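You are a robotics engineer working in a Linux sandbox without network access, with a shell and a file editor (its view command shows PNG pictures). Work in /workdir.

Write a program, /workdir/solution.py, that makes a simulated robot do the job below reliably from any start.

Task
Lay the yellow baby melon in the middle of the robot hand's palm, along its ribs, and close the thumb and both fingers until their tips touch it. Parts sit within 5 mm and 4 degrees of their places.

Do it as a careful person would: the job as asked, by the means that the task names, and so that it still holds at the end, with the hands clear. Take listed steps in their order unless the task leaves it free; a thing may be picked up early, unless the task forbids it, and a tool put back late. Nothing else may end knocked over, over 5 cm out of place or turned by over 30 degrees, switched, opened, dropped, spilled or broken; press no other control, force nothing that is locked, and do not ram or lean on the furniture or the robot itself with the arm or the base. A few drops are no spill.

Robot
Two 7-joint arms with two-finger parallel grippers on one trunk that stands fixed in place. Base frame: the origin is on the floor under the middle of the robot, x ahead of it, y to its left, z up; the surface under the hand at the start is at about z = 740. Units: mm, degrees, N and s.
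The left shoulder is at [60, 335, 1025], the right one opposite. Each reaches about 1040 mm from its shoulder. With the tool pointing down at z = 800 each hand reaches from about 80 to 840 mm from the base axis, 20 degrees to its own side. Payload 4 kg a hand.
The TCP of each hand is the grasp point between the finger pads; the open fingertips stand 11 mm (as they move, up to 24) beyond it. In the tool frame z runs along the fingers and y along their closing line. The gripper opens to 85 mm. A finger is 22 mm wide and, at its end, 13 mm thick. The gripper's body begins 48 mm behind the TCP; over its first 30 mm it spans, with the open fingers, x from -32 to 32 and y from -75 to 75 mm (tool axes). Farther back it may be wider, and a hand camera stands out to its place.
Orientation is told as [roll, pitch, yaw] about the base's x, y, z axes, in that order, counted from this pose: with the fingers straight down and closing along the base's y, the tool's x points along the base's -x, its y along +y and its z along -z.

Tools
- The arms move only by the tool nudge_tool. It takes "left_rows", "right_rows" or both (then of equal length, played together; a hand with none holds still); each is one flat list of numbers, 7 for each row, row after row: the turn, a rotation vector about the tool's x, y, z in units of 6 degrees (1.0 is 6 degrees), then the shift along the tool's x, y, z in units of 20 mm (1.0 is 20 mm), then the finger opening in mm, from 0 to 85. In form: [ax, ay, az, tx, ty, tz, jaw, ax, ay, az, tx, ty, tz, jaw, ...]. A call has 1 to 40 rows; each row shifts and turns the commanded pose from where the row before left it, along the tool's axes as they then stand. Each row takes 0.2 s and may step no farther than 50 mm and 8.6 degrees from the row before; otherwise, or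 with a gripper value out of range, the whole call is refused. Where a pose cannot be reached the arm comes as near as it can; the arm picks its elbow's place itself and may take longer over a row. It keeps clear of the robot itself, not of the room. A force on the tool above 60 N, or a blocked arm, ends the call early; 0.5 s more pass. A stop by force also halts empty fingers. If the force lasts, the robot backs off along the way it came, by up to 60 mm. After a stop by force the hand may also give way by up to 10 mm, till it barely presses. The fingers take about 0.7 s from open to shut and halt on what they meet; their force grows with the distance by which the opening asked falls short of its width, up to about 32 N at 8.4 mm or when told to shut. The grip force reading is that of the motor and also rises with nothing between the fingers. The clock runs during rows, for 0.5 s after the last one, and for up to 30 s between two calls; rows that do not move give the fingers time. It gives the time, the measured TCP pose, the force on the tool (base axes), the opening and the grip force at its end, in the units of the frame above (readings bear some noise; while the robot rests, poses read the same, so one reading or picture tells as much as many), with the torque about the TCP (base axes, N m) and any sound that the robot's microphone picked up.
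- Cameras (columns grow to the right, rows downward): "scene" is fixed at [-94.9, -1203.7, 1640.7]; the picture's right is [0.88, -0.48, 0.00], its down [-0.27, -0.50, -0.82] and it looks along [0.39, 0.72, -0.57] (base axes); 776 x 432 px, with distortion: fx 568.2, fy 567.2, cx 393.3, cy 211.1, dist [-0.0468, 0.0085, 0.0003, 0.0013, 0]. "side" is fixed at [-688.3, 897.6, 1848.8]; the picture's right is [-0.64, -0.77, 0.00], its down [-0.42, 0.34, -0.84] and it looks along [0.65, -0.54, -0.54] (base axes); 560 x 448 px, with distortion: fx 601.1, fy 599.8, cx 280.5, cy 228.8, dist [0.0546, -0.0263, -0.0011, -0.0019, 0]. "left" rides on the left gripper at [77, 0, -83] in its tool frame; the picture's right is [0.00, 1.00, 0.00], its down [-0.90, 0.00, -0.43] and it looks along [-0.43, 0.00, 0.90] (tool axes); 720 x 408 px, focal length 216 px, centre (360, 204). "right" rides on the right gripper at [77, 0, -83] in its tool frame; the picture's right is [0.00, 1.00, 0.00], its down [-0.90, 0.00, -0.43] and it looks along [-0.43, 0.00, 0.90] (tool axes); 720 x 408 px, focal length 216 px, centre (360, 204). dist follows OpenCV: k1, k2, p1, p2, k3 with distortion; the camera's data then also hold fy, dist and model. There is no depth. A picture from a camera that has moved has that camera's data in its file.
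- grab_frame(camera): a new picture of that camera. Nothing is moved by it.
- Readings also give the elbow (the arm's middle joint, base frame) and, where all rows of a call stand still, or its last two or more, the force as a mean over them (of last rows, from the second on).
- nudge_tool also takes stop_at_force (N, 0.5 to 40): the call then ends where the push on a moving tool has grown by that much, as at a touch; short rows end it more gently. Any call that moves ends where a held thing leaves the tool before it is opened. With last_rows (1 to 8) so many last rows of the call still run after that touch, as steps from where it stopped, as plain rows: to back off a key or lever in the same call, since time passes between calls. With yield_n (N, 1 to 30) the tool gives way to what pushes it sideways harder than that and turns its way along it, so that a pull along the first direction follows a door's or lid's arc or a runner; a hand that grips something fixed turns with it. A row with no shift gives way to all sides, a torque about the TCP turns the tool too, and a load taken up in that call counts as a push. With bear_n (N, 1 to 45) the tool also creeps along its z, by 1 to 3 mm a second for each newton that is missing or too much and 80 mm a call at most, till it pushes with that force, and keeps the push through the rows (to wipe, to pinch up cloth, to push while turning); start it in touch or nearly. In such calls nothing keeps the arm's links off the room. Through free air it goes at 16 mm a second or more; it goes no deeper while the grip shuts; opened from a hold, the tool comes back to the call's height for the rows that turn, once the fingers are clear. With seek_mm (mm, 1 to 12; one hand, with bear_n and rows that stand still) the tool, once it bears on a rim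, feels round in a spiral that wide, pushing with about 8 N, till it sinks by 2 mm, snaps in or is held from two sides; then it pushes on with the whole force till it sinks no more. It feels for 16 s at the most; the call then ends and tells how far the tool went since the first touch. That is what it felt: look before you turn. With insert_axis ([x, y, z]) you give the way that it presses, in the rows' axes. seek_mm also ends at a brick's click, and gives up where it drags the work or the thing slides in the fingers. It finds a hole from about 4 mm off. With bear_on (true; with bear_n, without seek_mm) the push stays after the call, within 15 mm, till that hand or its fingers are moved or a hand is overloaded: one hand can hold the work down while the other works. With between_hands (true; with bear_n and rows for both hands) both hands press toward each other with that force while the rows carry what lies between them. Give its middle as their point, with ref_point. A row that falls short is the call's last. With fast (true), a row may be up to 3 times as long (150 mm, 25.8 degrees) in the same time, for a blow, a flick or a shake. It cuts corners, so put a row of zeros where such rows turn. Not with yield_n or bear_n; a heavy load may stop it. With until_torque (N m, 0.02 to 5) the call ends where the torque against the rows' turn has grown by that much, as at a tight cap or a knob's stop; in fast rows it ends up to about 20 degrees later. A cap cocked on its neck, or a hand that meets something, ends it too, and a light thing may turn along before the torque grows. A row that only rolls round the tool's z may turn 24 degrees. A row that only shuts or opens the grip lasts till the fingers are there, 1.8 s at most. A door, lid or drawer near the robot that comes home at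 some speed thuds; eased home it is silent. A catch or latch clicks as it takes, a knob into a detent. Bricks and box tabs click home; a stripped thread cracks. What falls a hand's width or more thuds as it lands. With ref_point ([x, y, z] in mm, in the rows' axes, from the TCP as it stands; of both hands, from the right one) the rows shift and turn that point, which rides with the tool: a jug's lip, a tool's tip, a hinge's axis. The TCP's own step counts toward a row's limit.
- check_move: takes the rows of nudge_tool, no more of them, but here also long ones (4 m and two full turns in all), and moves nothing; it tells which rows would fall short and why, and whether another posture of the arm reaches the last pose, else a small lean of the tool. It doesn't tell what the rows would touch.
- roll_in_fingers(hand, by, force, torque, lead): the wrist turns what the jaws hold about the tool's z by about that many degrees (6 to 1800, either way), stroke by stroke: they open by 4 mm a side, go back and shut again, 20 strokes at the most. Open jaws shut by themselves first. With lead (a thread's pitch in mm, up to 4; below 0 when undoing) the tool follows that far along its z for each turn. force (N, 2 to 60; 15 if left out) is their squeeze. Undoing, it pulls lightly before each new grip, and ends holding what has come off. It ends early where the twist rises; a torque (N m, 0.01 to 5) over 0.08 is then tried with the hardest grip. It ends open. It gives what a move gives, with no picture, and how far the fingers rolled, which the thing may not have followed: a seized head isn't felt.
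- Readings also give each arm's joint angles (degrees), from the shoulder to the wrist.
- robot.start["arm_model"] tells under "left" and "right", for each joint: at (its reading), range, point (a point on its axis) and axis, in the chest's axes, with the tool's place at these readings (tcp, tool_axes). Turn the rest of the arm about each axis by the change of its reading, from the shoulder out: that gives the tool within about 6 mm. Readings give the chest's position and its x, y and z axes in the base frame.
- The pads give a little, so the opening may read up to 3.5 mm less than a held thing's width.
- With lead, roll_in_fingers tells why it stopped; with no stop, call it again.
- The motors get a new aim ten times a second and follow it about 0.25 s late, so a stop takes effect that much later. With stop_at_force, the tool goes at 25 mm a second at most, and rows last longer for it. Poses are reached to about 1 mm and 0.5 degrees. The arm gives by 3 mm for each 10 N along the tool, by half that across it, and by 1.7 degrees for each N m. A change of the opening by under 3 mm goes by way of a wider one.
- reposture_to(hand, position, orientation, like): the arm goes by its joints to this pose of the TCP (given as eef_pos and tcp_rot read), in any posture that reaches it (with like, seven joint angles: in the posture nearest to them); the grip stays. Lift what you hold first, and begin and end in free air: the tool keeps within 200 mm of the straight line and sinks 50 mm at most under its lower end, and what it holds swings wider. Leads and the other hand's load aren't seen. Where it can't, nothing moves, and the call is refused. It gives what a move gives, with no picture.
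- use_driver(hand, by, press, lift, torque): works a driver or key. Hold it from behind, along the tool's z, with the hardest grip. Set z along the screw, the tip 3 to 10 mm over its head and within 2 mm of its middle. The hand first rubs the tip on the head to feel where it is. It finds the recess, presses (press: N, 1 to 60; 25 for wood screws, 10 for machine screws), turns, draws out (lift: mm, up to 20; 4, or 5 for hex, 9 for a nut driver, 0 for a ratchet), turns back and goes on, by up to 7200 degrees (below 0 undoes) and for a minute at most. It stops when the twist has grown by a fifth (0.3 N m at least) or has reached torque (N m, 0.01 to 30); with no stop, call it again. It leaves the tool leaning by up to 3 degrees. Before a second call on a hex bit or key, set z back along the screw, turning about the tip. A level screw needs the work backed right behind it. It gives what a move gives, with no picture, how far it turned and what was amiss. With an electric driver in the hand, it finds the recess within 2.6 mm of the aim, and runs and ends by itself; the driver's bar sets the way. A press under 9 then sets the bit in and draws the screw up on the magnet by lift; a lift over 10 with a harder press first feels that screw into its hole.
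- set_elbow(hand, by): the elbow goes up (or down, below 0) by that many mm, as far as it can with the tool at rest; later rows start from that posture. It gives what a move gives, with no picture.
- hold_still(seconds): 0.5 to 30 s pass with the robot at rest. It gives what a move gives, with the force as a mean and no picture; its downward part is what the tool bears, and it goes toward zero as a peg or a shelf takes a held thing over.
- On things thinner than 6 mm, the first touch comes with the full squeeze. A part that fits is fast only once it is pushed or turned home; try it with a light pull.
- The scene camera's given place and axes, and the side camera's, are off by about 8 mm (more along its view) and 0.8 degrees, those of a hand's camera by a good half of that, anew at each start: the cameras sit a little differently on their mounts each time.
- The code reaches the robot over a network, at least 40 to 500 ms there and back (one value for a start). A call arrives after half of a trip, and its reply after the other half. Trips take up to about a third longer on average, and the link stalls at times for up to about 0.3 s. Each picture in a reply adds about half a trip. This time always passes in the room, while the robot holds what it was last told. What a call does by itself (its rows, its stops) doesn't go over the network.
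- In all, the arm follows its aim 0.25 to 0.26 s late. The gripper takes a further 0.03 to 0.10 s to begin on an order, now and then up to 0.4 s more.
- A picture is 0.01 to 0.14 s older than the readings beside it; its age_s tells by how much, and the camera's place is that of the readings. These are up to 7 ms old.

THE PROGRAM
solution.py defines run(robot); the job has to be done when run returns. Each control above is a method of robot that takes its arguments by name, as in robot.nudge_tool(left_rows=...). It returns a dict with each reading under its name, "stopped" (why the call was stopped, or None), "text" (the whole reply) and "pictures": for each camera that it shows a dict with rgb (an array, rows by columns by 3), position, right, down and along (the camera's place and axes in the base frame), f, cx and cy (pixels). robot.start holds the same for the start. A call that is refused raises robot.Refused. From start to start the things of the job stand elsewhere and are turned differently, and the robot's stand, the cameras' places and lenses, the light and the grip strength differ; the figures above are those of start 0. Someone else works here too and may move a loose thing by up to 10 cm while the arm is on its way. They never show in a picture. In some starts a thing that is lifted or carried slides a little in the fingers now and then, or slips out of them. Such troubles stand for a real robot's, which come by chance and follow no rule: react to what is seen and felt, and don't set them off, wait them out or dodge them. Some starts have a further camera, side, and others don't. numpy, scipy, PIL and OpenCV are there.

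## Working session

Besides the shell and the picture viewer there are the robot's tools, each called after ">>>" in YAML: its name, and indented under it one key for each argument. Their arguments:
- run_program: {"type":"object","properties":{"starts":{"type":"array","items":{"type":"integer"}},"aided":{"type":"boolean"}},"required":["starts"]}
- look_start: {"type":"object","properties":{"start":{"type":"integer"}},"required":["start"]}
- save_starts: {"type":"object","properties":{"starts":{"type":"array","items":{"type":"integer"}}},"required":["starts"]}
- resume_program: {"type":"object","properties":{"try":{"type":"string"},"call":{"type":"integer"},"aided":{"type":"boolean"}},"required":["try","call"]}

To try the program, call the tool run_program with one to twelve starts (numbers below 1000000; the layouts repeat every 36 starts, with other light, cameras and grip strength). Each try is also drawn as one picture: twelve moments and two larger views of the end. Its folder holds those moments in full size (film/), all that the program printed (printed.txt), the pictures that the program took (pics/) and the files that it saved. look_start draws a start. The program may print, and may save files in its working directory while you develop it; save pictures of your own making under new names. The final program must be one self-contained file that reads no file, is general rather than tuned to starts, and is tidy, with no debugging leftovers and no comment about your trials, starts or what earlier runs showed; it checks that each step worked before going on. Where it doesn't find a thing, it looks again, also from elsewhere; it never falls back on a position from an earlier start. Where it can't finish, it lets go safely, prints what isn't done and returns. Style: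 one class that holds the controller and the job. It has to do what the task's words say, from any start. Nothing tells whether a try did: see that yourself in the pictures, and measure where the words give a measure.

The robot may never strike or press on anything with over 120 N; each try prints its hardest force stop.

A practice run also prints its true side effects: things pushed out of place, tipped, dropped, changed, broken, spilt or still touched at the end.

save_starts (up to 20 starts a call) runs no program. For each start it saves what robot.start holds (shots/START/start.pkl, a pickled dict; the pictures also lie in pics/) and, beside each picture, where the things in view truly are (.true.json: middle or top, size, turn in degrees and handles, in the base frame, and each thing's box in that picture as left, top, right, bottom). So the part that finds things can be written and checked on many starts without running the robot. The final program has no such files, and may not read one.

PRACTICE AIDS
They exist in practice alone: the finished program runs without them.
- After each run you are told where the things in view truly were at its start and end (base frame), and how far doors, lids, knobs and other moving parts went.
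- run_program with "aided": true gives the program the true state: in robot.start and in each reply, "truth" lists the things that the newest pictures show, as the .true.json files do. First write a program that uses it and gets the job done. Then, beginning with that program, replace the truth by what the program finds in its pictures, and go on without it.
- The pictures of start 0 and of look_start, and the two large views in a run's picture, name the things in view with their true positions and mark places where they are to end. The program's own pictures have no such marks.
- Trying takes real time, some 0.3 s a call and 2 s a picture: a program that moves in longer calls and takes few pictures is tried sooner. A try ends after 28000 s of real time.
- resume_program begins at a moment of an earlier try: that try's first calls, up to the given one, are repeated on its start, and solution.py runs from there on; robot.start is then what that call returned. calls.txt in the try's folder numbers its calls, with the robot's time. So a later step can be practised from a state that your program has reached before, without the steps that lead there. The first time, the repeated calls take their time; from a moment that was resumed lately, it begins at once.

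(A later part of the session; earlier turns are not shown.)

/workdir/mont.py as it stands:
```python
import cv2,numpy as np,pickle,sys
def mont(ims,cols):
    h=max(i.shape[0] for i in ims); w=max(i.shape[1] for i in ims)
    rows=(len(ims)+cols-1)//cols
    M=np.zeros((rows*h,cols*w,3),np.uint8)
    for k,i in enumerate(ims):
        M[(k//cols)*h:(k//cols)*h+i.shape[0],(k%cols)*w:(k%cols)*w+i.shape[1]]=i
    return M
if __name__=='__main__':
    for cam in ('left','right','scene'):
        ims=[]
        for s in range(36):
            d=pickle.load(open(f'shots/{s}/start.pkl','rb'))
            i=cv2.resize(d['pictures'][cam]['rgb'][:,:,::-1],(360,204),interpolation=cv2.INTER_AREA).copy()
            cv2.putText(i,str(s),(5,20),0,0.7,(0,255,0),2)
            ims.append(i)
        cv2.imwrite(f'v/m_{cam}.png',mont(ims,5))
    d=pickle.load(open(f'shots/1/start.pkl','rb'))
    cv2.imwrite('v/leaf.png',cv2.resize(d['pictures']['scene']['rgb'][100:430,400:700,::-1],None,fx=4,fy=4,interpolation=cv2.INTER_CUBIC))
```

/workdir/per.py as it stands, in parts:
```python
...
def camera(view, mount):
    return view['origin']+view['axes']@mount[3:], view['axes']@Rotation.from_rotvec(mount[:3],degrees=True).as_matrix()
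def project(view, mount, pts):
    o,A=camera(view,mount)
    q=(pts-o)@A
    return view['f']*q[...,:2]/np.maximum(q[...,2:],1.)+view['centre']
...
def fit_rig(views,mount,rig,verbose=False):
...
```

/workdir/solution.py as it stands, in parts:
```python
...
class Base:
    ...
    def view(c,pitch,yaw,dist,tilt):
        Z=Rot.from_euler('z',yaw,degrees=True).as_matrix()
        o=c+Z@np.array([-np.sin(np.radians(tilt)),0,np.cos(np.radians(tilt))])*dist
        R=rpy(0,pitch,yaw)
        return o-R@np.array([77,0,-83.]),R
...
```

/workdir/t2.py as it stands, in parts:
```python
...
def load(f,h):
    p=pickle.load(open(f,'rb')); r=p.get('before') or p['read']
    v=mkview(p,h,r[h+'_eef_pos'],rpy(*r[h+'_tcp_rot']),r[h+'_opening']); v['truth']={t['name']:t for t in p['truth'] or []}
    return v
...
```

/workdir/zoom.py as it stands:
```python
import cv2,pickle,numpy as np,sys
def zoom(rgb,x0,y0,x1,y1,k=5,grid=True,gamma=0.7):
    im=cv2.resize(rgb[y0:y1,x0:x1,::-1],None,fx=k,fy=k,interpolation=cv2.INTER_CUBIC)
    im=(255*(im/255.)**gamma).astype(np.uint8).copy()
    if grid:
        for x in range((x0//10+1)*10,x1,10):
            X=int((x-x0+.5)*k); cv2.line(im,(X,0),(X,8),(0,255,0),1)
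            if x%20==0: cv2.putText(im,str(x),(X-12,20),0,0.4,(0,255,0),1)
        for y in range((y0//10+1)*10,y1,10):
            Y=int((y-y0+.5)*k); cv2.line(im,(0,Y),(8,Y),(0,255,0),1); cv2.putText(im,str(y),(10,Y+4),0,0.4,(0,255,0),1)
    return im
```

View /workdir/v/a.png

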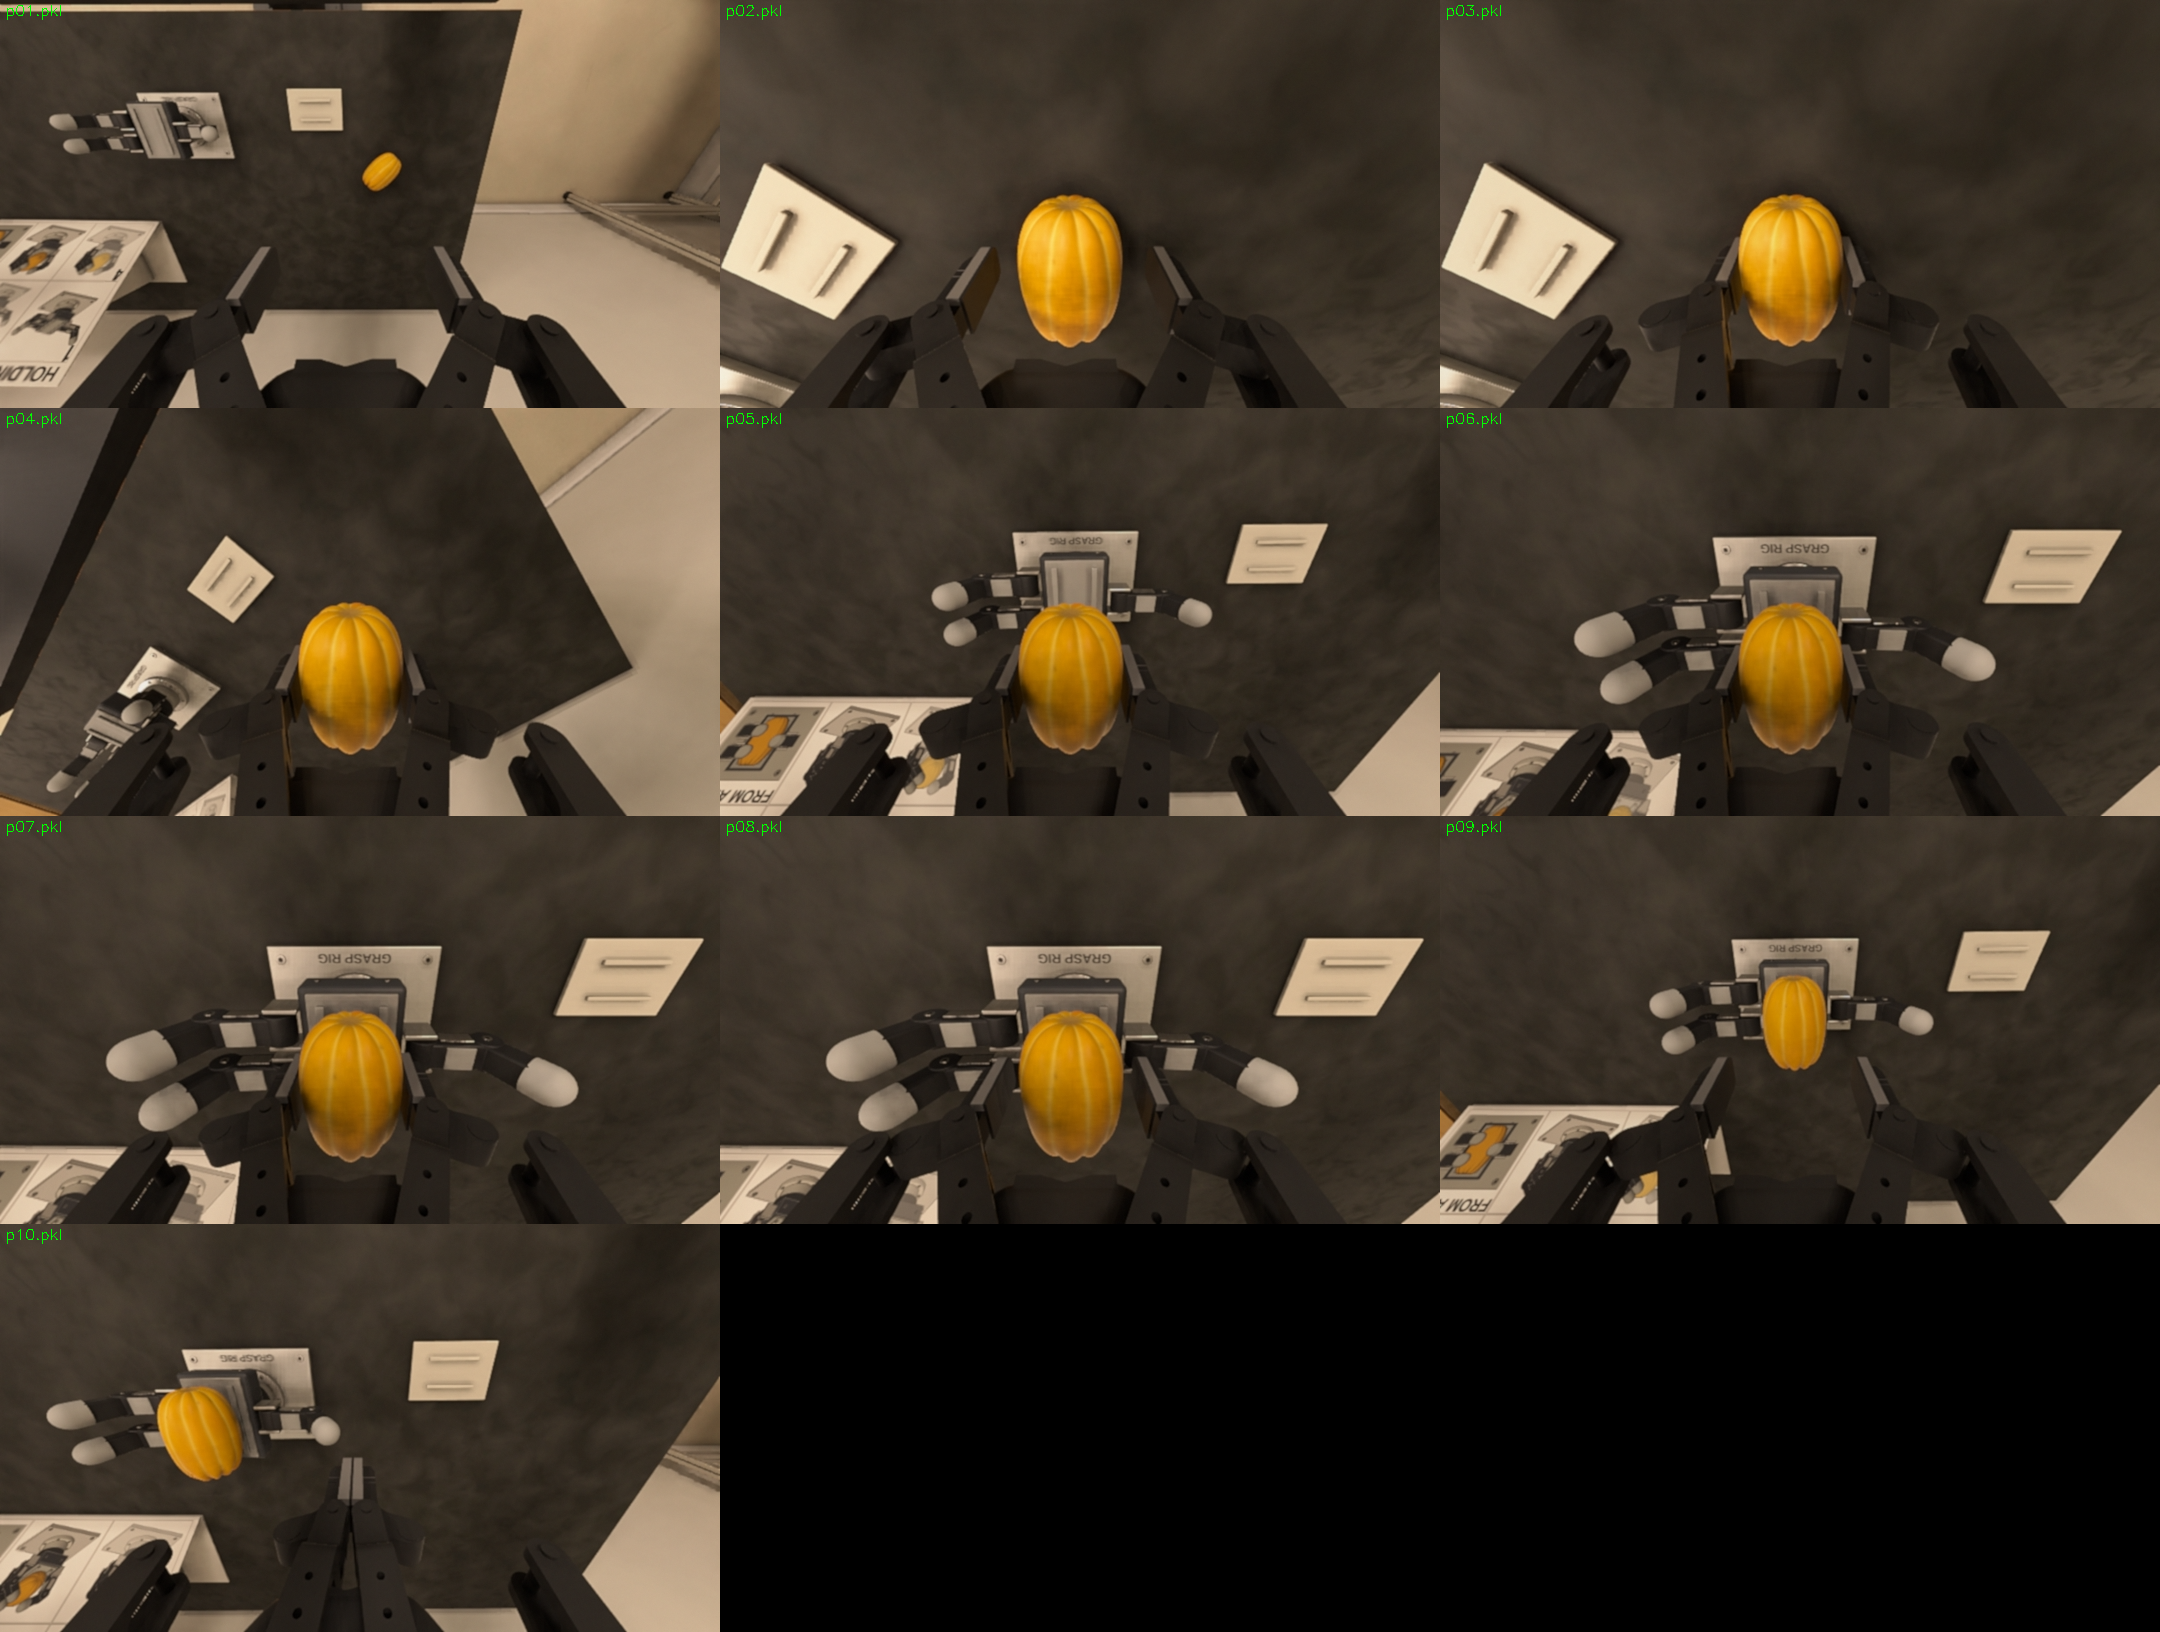

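```bash
cd /workdir; cat > mel.py <<'E'
from per import *
HALF,RAD,POW=39.5,27.,1.6
def yellowness(view):
    rgb=view['rgb']; h,w=rgb.shape[:2]
    mid=rgb[:h//2,w//4:-w//4].reshape(-1,3)
    mid=mid[mid[:,0]<=np.percentile(mid[:,0],50)]
    k=np.median((mid[:,0]+1)/(mid[:,2]+1))
    sm=cv2.GaussianBlur(rgb,(0,0),0.6)
    y=np.maximum(sm[...,0]-k*sm[...,2],0)
    seed=(y>0.55*sm[...,0]+8)&(sm[...,1]>0.45*sm[...,0])
    return y,cv2.morphologyEx(seed.astype(np.uint8),cv2.MORPH_OPEN,np.ones((3,3)))
def outline(view,y,seed):
    x0,y0,w,h=cv2.boundingRect(seed)
    x0,y0=max(x0-5,0),max(y0-5,0)
    roi=np.s_[y0:y0+h+10,x0:x0+w+10]
    ref=cv2.dilate(y[roi]*seed[roi],np.ones((5,5)))
    share=np.where(ref>0,y[roi]/np.maximum(ref,1),0).astype(np.float32)
    big=cv2.resize(share,None,fx=4,fy=4,interpolation=cv2.INTER_LINEAR)>0.5
    hull=cv2.convexHull(cv2.findNonZero(big.astype(np.uint8)))[:,0]
    return (hull+0.5)/4-0.5+[x0,y0]
def tangents(view,mount,hull):
    o,A=camera(view,mount)
    a=np.radians(np.arange(0,360,10)); d=np.c_[np.cos(a),np.sin(a)]
    s=((hull-view['centre'])@d.T).max(0)/view['f']
    n=np.c_[d,-s]; n/=np.linalg.norm(n,axis=1)[:,None]
    n=n@A.T
    return np.c_[n,n@o]
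def axis_of(yaw,pitch):
    y,p=np.radians([yaw,pitch]); return np.array([np.cos(y)*np.cos(p),np.sin(y)*np.cos(p),np.sin(p)])
def reach(n,axis,half=HALF,rad=RAD,q=POW):
    c=np.abs(n@axis); s=np.sqrt(np.maximum(1-c*c,0))
    return ((half*c)**q+(rad*s)**q)**(1/q)
def fit_melon(T,guess,zs=30.,ps=15.):
    def gap(x): return T[:,:3]@x[:3]+reach(T[:,:3],axis_of(*x[3:5]))-T[:,3]
    def res(x):
        g=gap(x); g=np.where(g>0,np.sqrt(np.log1p((g/.7)**2)),g/.7/(1+(g/.7)**2)**.25)
        return np.r_[g,(x[2]-guess[2])/zs,x[4]/ps]
    best=min((least_squares(res,np.r_[guess,yaw,0]) for yaw in (0,60,120)),key=lambda s:s.cost)
    g=gap(best.x)
    return best.x,g
def near(view,mount,seed,c,rad=60):
    uv=project(view,mount,c); r=view['f']*rad/np.linalg.norm(c-view['origin'])*1.15
    n,lab,st,cen=cv2.connectedComponentsWithStats(seed)
    keep=[i for i in range(1,n) if np.linalg.norm(cen[i]-uv)<r*.7 and st[i,4]>0.01*r*r]
    return np.isin(lab,keep).astype(np.uint8)
E
cat > t4.py <<'E'
from t2 import *
from mel import *
import mel
data=[];ims=[]
for s in (3,4,8,13,17,31,35):
    V=[load(f,'left') for f in sorted(glob.glob(f'runs/009_start{s}/p*.pkl'))[:8]]
    T={}
    for v in V: T.update(v['truth'])
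    C=np.r_[np.array(T['robot thumb']['pivot'])-[0,46,76],0]
    x,sh,m=fit_rig(V[:4] if s!=31 else V,np.zeros(6),C)
    mount=x[4:10]
    M=np.array(T['baby melon']['centre']); yaw=T['baby melon']['yaw']
    TT=[]
    for v in V[5:8]:
        y,seed=yellowness(v); sd=near(v,mount,seed,M)
        if not sd.any(): continue
        hull=outline(v,y,sd); TT.append(tangents(v,mount,hull))
        c=hull.mean(0).astype(int); x0,y0=max(c[0]-55,0),max(c[1]-55,0)
        im=cv2.resize(v['rgb'][y0:y0+110,x0:x0+110,::-1].astype(np.uint8),None,fx=3,fy=3,interpolation=cv2.INTER_CUBIC)
        cv2.polylines(im,[((hull-[x0,y0]+.5)*3).astype(np.int32)],True,(255,0,0),1); ims.append(im)
        p,g=fit_melon(TT[-1],M); print('   ',p[:3]-M,(p[3]-yaw+90)%180-90,p[4],np.median(np.abs(g)).round(2))
    p,g=fit_melon(np.vstack(TT),M)
    print(s,'rig err',x[:4]-C,'melon',p[:3]-M,round((p[3]-yaw+90)%180-90,1),round(p[4],1),np.median(np.abs(g)).round(2),g.mean().round(2))
    data.append((np.vstack(TT),p))
def res(x):
    out=[]
    for i,(T,p) in enumerate(data):
        z=x[3+5*i:8+5*i]; out.append(T[:,:3]@z[:3]+reach(T[:,:3],axis_of(*z[3:5]),*x[:3])-T[:,3])
    return np.concatenate(out)
r=least_squares(res,np.r_[39.5,27,1.6,np.concatenate([p for _,p in data])],loss='soft_l1',f_scale=.5)
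print(r.x[:3],np.median(np.abs(r.fun)))
cv2.imwrite('v/a.png',mont(ims,6))
E
python t4.py
```

```text
    [1.12 1.26 3.31] 0.4914304003648482 2.9260040227883786 0.26
    [ 0.29 -0.33 -0.12] 0.8218106849475646 5.911074745081594 0.23
    [ 1.02 -0.11 -1.95] 6.256051080252149 14.137027823188319 0.23
3 rig err [ 0.85 -0.31  0.03  0.18] melon [ 0.66  0.27 -1.  ] 1.3 5.1 0.39 -0.21
    [-0.32  0.01  6.04] 0.2139713808107615 2.397832159186116 0.27
    [-0.68 -1.82  2.73] 0.4039671788213468 6.904888444595521 0.23
    [-1.42 -1.62  1.2 ] 6.159622154883763 15.05707732219223 0.23
4 rig err [-1.02 -0.92  0.57  0.26] melon [-0.71 -1.13  1.14] 1.2 7.7 0.4 -0.34
    [-5.37 11.57  0.22] 3.9309001181285907 66.0132094002682 1.12
    [0.01 0.84 4.28] -1.1737520321406123 0.5272216578503245 0.3
    [-1.19 -0.37  3.87] 0.015348870899060785 -1.2687985809327056 0.3
8 rig err [-0.78  0.16 -0.79 -0.4 ] melon [-0.85  0.43  1.57] -0.7 2.5 0.7 3.08
    [1.1  0.36 3.31] -0.6913359667796612 -3.0931106794174292 0.33
    [-0.74  0.25  0.27] -1.2184580603932318 5.86385244062021 0.32
    [ 0.12  1.95 -3.95] -3.3784136599225576 11.60302662370309 0.47
13 rig err [ 0.77  0.3  -0.11  0.12] melon [-0.09  0.53 -0.95] -1.1 -4.8 0.53 0.29
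    [-0.93 -0.69  2.17] 0.16540789713432957 2.1765397036561143 0.44
    [-1.47 -0.17 -3.05] 0.45398484244073245 13.419685639108849 0.26
    [-1.07  0.33 -3.24] -3.9485689296722057 -10.968347221551053 0.36
17 rig err [-1.5  -0.13  0.7   0.03] melon [-1.51 -0.17 -1.49] -0.2 -3.7 0.49 -0.0
    [-0.51 -2.01 -0.34] -6.594881680375636 -8.936633255850257 0.36
    [-1.26 -1.28 -1.84] -2.767165837512181 9.36548084232798 0.32
    [ 0.07 -2.44  0.36] -3.191255738397814 2.184383707744526 0.79
31 rig err [-0.86 -0.21  0.61  0.01] melon [-0.71 -2.11  0.13] -2.2 4.8 0.5 0.46
    [ 0.69 -1.18  4.82] -0.1777223960322516 3.2344206835537843 0.32
    [-0.19 -1.96  0.2 ] -0.3348189371298531 12.47978396223721 0.32
    [-0.75 -1.84  0.5 ] 4.370490870323209 -11.084052410812241 0.2
35 rig err [ 0.3  -1.8  -0.36  0.1 ] melon [-0.03 -1.75  0.46] 0.5 6.8 0.43 -0.17
[40.55 26.35  1.54] 0.26359649582656175
```

View /workdir/v/a.png

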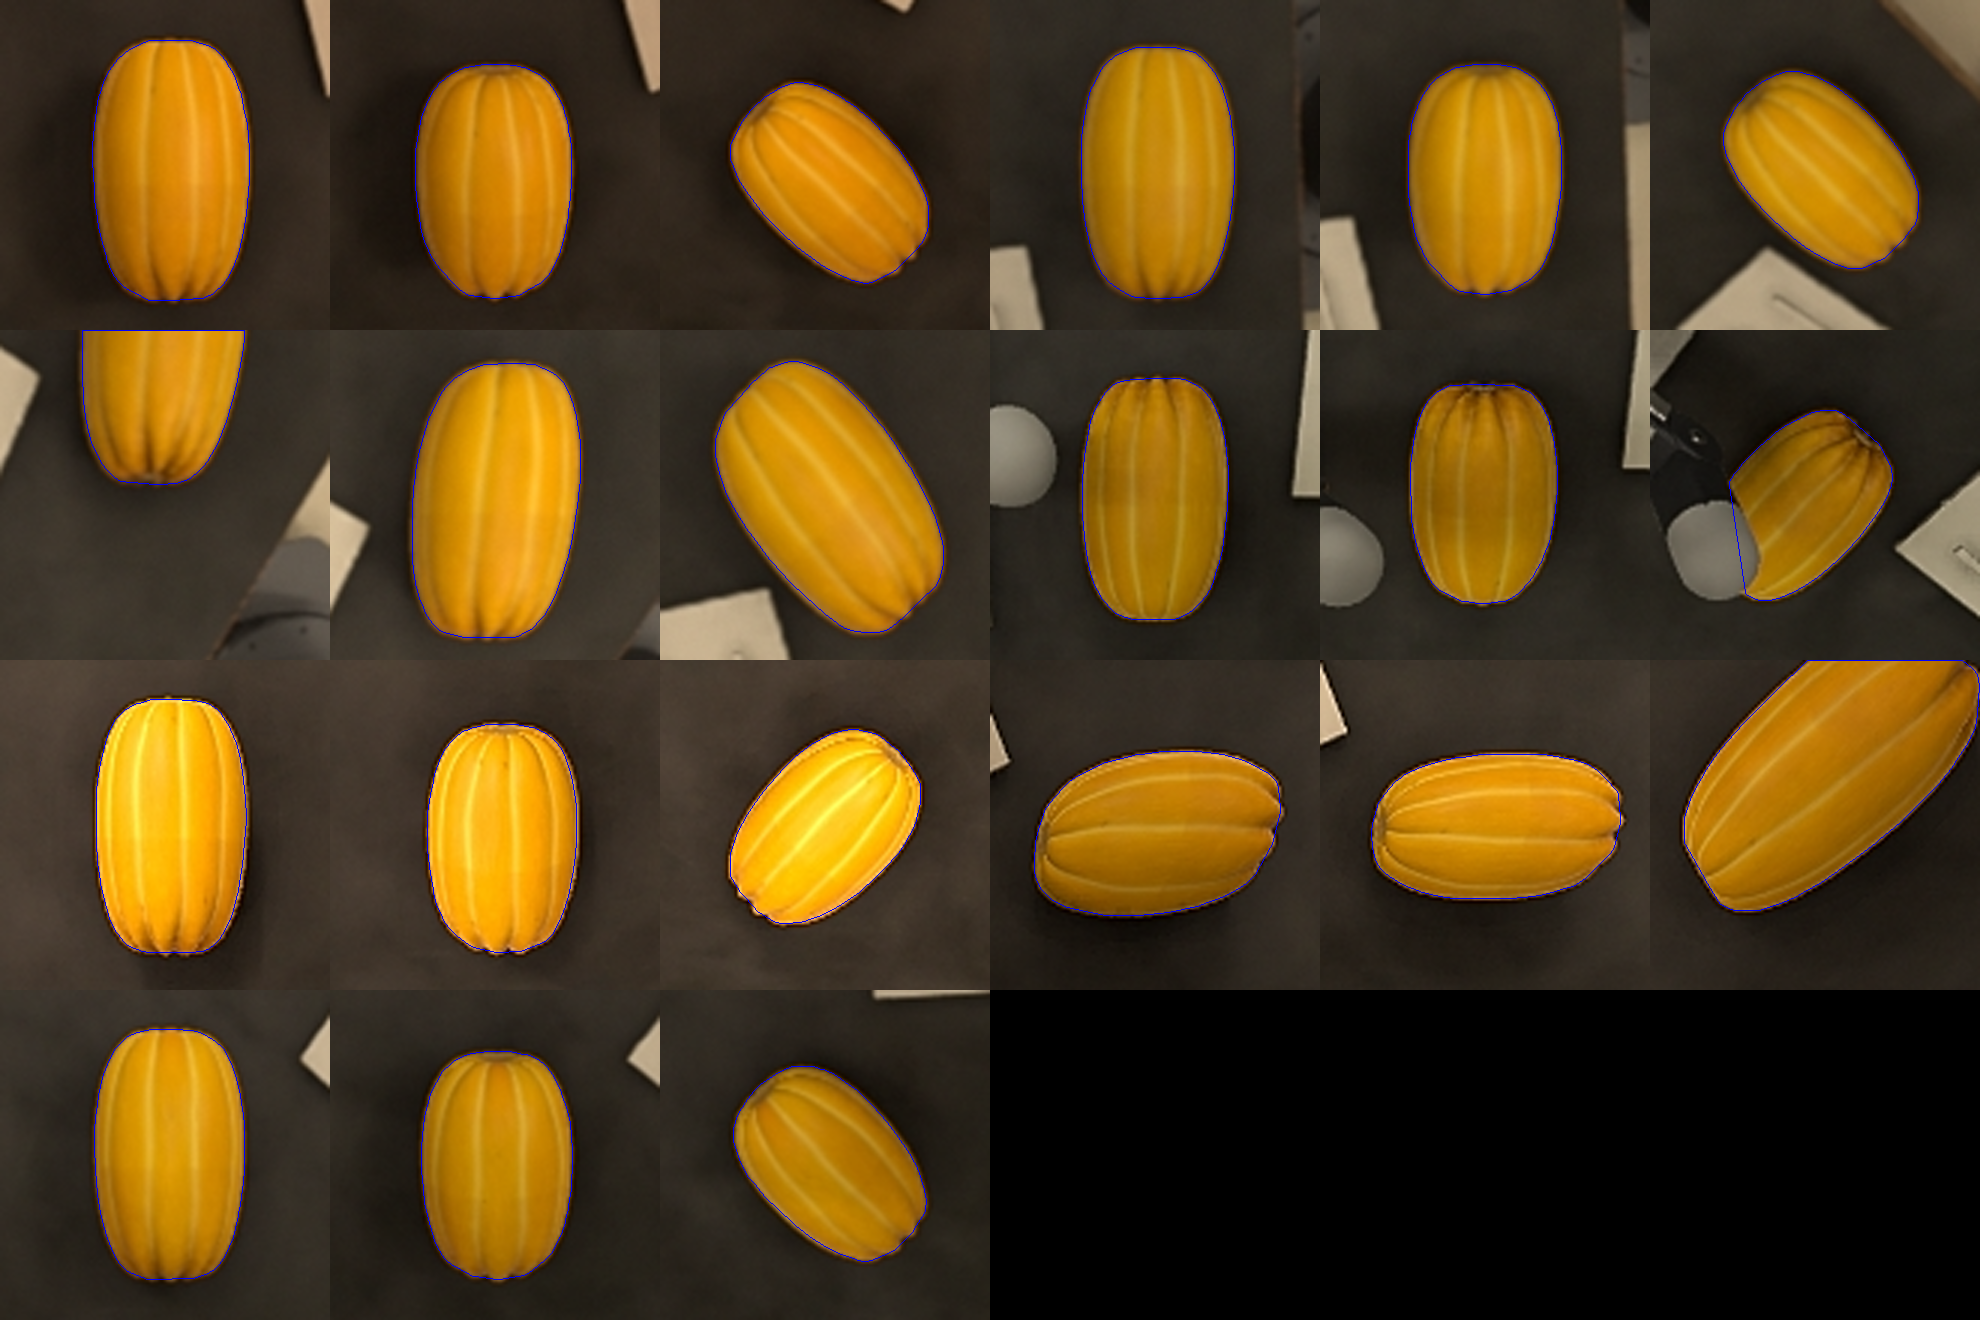

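```bash
cd /workdir; cat > t5.py <<'E'
from t2 import *
from mel import *
data=[]
for s in (3,4,13,17,31,35):
    V=[load(f,'left') for f in sorted(glob.glob(f'runs/009_start{s}/p*.pkl'))[:8]]
    T={}
    for v in V: T.update(v['truth'])
    C=np.r_[np.array(T['robot thumb']['pivot'])-[0,46,76],0]
    x,sh,m=fit_rig(V[:4] if s!=31 else V,np.zeros(6),C)
    mount=x[4:10]
    M=np.array(T['baby melon']['centre']); yaw=T['baby melon']['yaw']
    TT=[]
    for v in V[5:(8 if s not in(13,) else 7)]:
        y,seed=yellowness(v); sd=near(v,mount,seed,M)
        TT.append(tangents(v,mount,outline(v,y,sd)))
    data.append((np.vstack(TT),np.r_[M,yaw]))
import matplotlib; matplotlib.use('Agg'); import matplotlib.pyplot as plt
def model(T,z,x):
    return T[:,:3]@z[:3]+reach(T[:,:3],axis_of(z[3],0),*x[:3])-T[:,3]
def res(x): return np.concatenate([model(T,x[3+4*i:7+4*i],x) for i,(T,p) in enumerate(data)])
r=least_squares(res,np.r_[39.5,27,1.6,np.concatenate([p for _,p in data])],loss='soft_l1',f_scale=.5); x=r.x
print(x[:3],np.median(np.abs(r.fun)))
plt.figure(figsize=(12,6))
for i,(T,p) in enumerate(data):
    z=x[3+4*i:7+4*i]; print(z-p)
    plt.plot(np.degrees(np.arccos(T[:,:3]@axis_of(z[3],0))),-model(T,z,x),'.')
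plt.grid(); plt.savefig('v/a.png')
E
python t5.py
```

```text
Traceback (most recent call last):
  File "/workdir/t5.py", line 17, in <module>
    import matplotlib; matplotlib.use('Agg'); import matplotlib.pyplot as plt
    ^^^^^^^^^^^^^^^^^
ModuleNotFoundError: No module named 'matplotlib'
```

```bash
cd /workdir; sed -i '/matplotlib/d; /plt\./d' t5.py; cat >> t5.py <<'E'
    th=np.degrees(np.arccos(T[:,:3]@axis_of(z[3],0))); e=-model(T,z,x)
    print('   ',np.array([np.mean(e[(th>=a)&(th<a+15)]) if ((th>=a)&(th<a+15)).any() else np.nan for a in range(0,180,15)]))
E
python t5.py
```

```text
[40.52 26.38  1.55] 0.26199370248389187
[ 1.13  1.05 -2.61  0.63]
    [-0.11  0.29 -0.1   0.09  0.13  0.13  0.26 -0.21  0.04  0.12 -0.   -0.05]
[-0.47 -0.08 -0.39  0.29]
    [ 0.06  0.42  0.14  0.3   0.3   0.4   0.42 -0.05  0.1   0.23  0.16  0.1 ]
[ 0.87  0.53 -3.02 -0.77]
    [-0.53  0.1   0.37  0.29  0.11  0.22  0.04 -0.24 -0.1   0.13  0.18  0.16]
[-0.78 -0.52 -3.14 -0.04]
    [-0.69 -0.2  -0.1   0.02 -0.43 -0.34 -0.28 -0.4  -0.2  -0.09  0.05 -0.19]
[-0.83 -1.   -1.77 -0.94]
    [  nan -0.86 -1.37 -1.31 -0.64 -0.19 -0.19 -0.51 -0.44 -0.18  0.04 -0.3 ]
[ 0.68 -1.09 -1.14 -0.07]
    [-0.34  0.02  0.05  0.32 -0.   -0.1   0.03 -0.13 -0.07  0.16  0.11 -0.01]
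```

```bash
cd /workdir; sed -i 's/^HALF,RAD,POW=.*/HALF,RAD,POW=40.2,26.5,1.55/' mel.py; cat > t6.py <<'E'
from t2 import *
from mel import *
for run in ('006_start0','006_start1'):
    fs=sorted(glob.glob(f'runs/{run}/p*.pkl'))
    V=[load(f,'left') for f in fs]
    T={}
    for v in V: T.update(v['truth'])
    C=np.r_[np.array(T['robot thumb']['pivot'])-[0,46,76],0]
    mount=np.zeros(6)
    for v in V:
        m=v['truth'].get('baby melon')
        if not m: continue
        M=np.array(m['centre'])
        y,seed=yellowness(v); sd=near(v,mount,seed,M)
        for ps in (15,1):
            p,g=fit_melon(tangents(v,mount,outline(v,y,sd)),M,30,ps)
            print(v['R'].T@(p[:3]-M),round((p[3]-m['yaw']+90)%180-90,1),round(p[4],1),np.median(np.abs(g)).round(2),m['tilt'],end=' | ')
        print(v['R'].T@(M-v['tcp']))
E
python t4.py | grep rig; python t6.py
```

```text
3 rig err [ 0.85 -0.31  0.03  0.18] melon [ 1.04  0.9  -2.28] 0.7 0.6 0.29 -0.09
4 rig err [-1.02 -0.92  0.57  0.26] melon [-0.48 -0.33 -0.31] 0.6 3.3 0.3 -0.21
8 rig err [-0.78  0.16 -0.79 -0.4 ] melon [-0.8   0.15 -0.44] -0.5 -0.5 0.25 3.3
13 rig err [ 0.77  0.3  -0.11  0.12] melon [ 0.65  0.62 -2.2 ] -0.7 -0.6 0.3 0.45
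17 rig err [-1.5  -0.13  0.7   0.03] melon [-0.92 -0.48 -2.57] 0.0 1.3 0.28 0.11
31 rig err [-0.86 -0.21  0.61  0.01] melon [-0.79 -1.19 -1.1 ] -0.4 -1.0 0.29 0.52
35 rig err [ 0.3  -1.8  -0.36  0.1 ] melon [ 0.54 -1.24 -0.94] 0.2 2.2 0.23 -0.05
[-3.12 -6.22 -4.5 ] -1.7 5.9 0.26 1 | [-2.97 -6.4  -5.34] -0.1 -0.2 0.27 1 | [-45.9  48.4 336.2]
[-4.43 -6.03  5.22] 0.1 -0.4 0.13 1 | [-4.49 -6.04  5.35] 0.1 0.1 0.14 1 | [-0.91 -0.23  1.3 ]
[-0.26 -6.93 -2.46] -0.5 15.0 0.49 1 | [-4.69 -6.69  4.42] -1.5 0.7 0.34 1 | [0.07 0.49 1.8 ]
[-3.51 -6.37  2.75] -2.4 -7.4 0.35 1 | [-5.21 -6.42  5.75] -2.7 0.6 0.26 1 | [-0.13 -0.29  2.  ]
[ 3.53 -5.3  -4.59] -3.4 26.8 0.5 1 | [-4.41 -7.55  5.47] -8.7 0.8 0.45 1 | [ 0.3  -0.21  2.  ]
[ 1.56 -4.65 -2.92] 2.1 22.8 0.5 1 | [-5.69 -5.03  7.81] 1.7 1.1 0.44 1 | [-0.1 -0.5  2.5]
[-3.13 -5.21  5.05] -0.5 10.0 0.37 1 | [-5.46 -5.6   9.17] -0.4 -0.9 0.29 1 | [-0.6  -0.11  2.  ]
[-4.   -4.85  6.33] 1.2 -5.7 0.24 1 | [-5.08 -4.91  8.36] 1.3 0.8 0.26 1 | [-0.6  -0.11  2.1 ]
[-4.33 -4.95  4.13] 0.9 0.1 0.17 1 | [-4.34 -4.95  4.17] 0.9 -0.0 0.17 1 | [-1.14 -0.39 78.8 ]
[-5.21 -5.4   5.69] 4.0 3.9 0.18 1 | [-4.95 -4.48  4.59] 1.0 -0.2 0.22 1 | [  -2.97 -130.86   78.75]
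[ 7.19  3.68 -8.85] -0.9 -8.3 0.21 1 | [  8.11   4.15 -12.53] -0.7 0.2 0.22 1 | [-59.8 -72.8 345.7]
[ 7.11  1.22 -8.19] -2.8 -1.5 0.15 1 | [ 6.93  1.24 -7.79] -2.9 0.3 0.13 1 | [-1.63  0.78 -0.41]
[ 11.94  -0.41 -15.5 ] -6.1 18.2 0.46 2 | [ 7.39  0.12 -8.38] -4.8 -0.9 0.3 2 | [-1.54  0.37  0.1 ]
[ 10.01   1.49 -13.65] -0.6 -15.9 0.45 2 | [ 6.22  2.04 -7.42] -2.1 -0.9 0.2 2 | [-1.41 -0.18  0.9 ]
[ 10.08   1.97 -11.87] -0.3 -19.5 0.32 2 | [ 5.5   2.47 -4.44] -0.9 -1.3 0.44 2 | [-1.1 -0.   0.4]
[ 10.72   1.9  -12.31] 0.1 20.4 0.36 2 | [ 5.8   2.35 -4.49] -1.4 -1.3 0.43 2 | [-1.6 -0.1  0.6]
[ 7.67  2.31 -7.99] -0.4 10.9 0.24 2 | [ 5.67  2.51 -4.18] -1.0 1.2 0.35 2 | [-1.7  0.   0.2]
[ 7.18  2.73 -7.85] 0.8 8.1 0.21 1 | [ 5.96  2.77 -5.54] 0.1 1.1 0.35 1 | [-1.7 -0.1  0.2]
[ 6.63  2.83 -8.75] 0.2 -3.2 0.18 1 | [ 6.82  2.8  -9.75] 0.3 -0.1 0.19 1 | [-2.16  1.4  81.2 ]
[ 7.25  2.06 -8.16] 4.1 4.4 0.16 1 | [ 7.42  2.99 -9.25] 0.7 -0.2 0.21 1 | [  -3.5  -130.82   80.16]
```

```bash
cd /workdir; cat > t7.py <<'E'
from t2 import *
from mel import *
ims=[]
for run in ('006_start0','006_start1'):
    fs=sorted(glob.glob(f'runs/{run}/p*.pkl'))[2:6]
    for f in fs:
        v=load(f,'left'); mount=np.zeros(6); M=v['tcp']
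        y,seed=yellowness(v); sd=near(v,mount,seed,M); hull=outline(v,y,sd)
        x0,y0=275,175
        rgb=v['rgb'].copy(); e=cv2.morphologyEx(sd,cv2.MORPH_GRADIENT,np.ones((2,2)))>0; rgb[e]=[0,255,0]
        im=cv2.resize(rgb[y0:y0+200,x0:x0+160,::-1].astype(np.uint8),None,fx=3,fy=3,interpolation=cv2.INTER_NEAREST)
        cv2.polylines(im,[((hull-[x0,y0]+.5)*3).astype(np.int32)],True,(255,0,0),1); ims.append(im)
cv2.imwrite('v/a.png',mont(ims,4))
E
python t7.py
```

```text
(no output)
```

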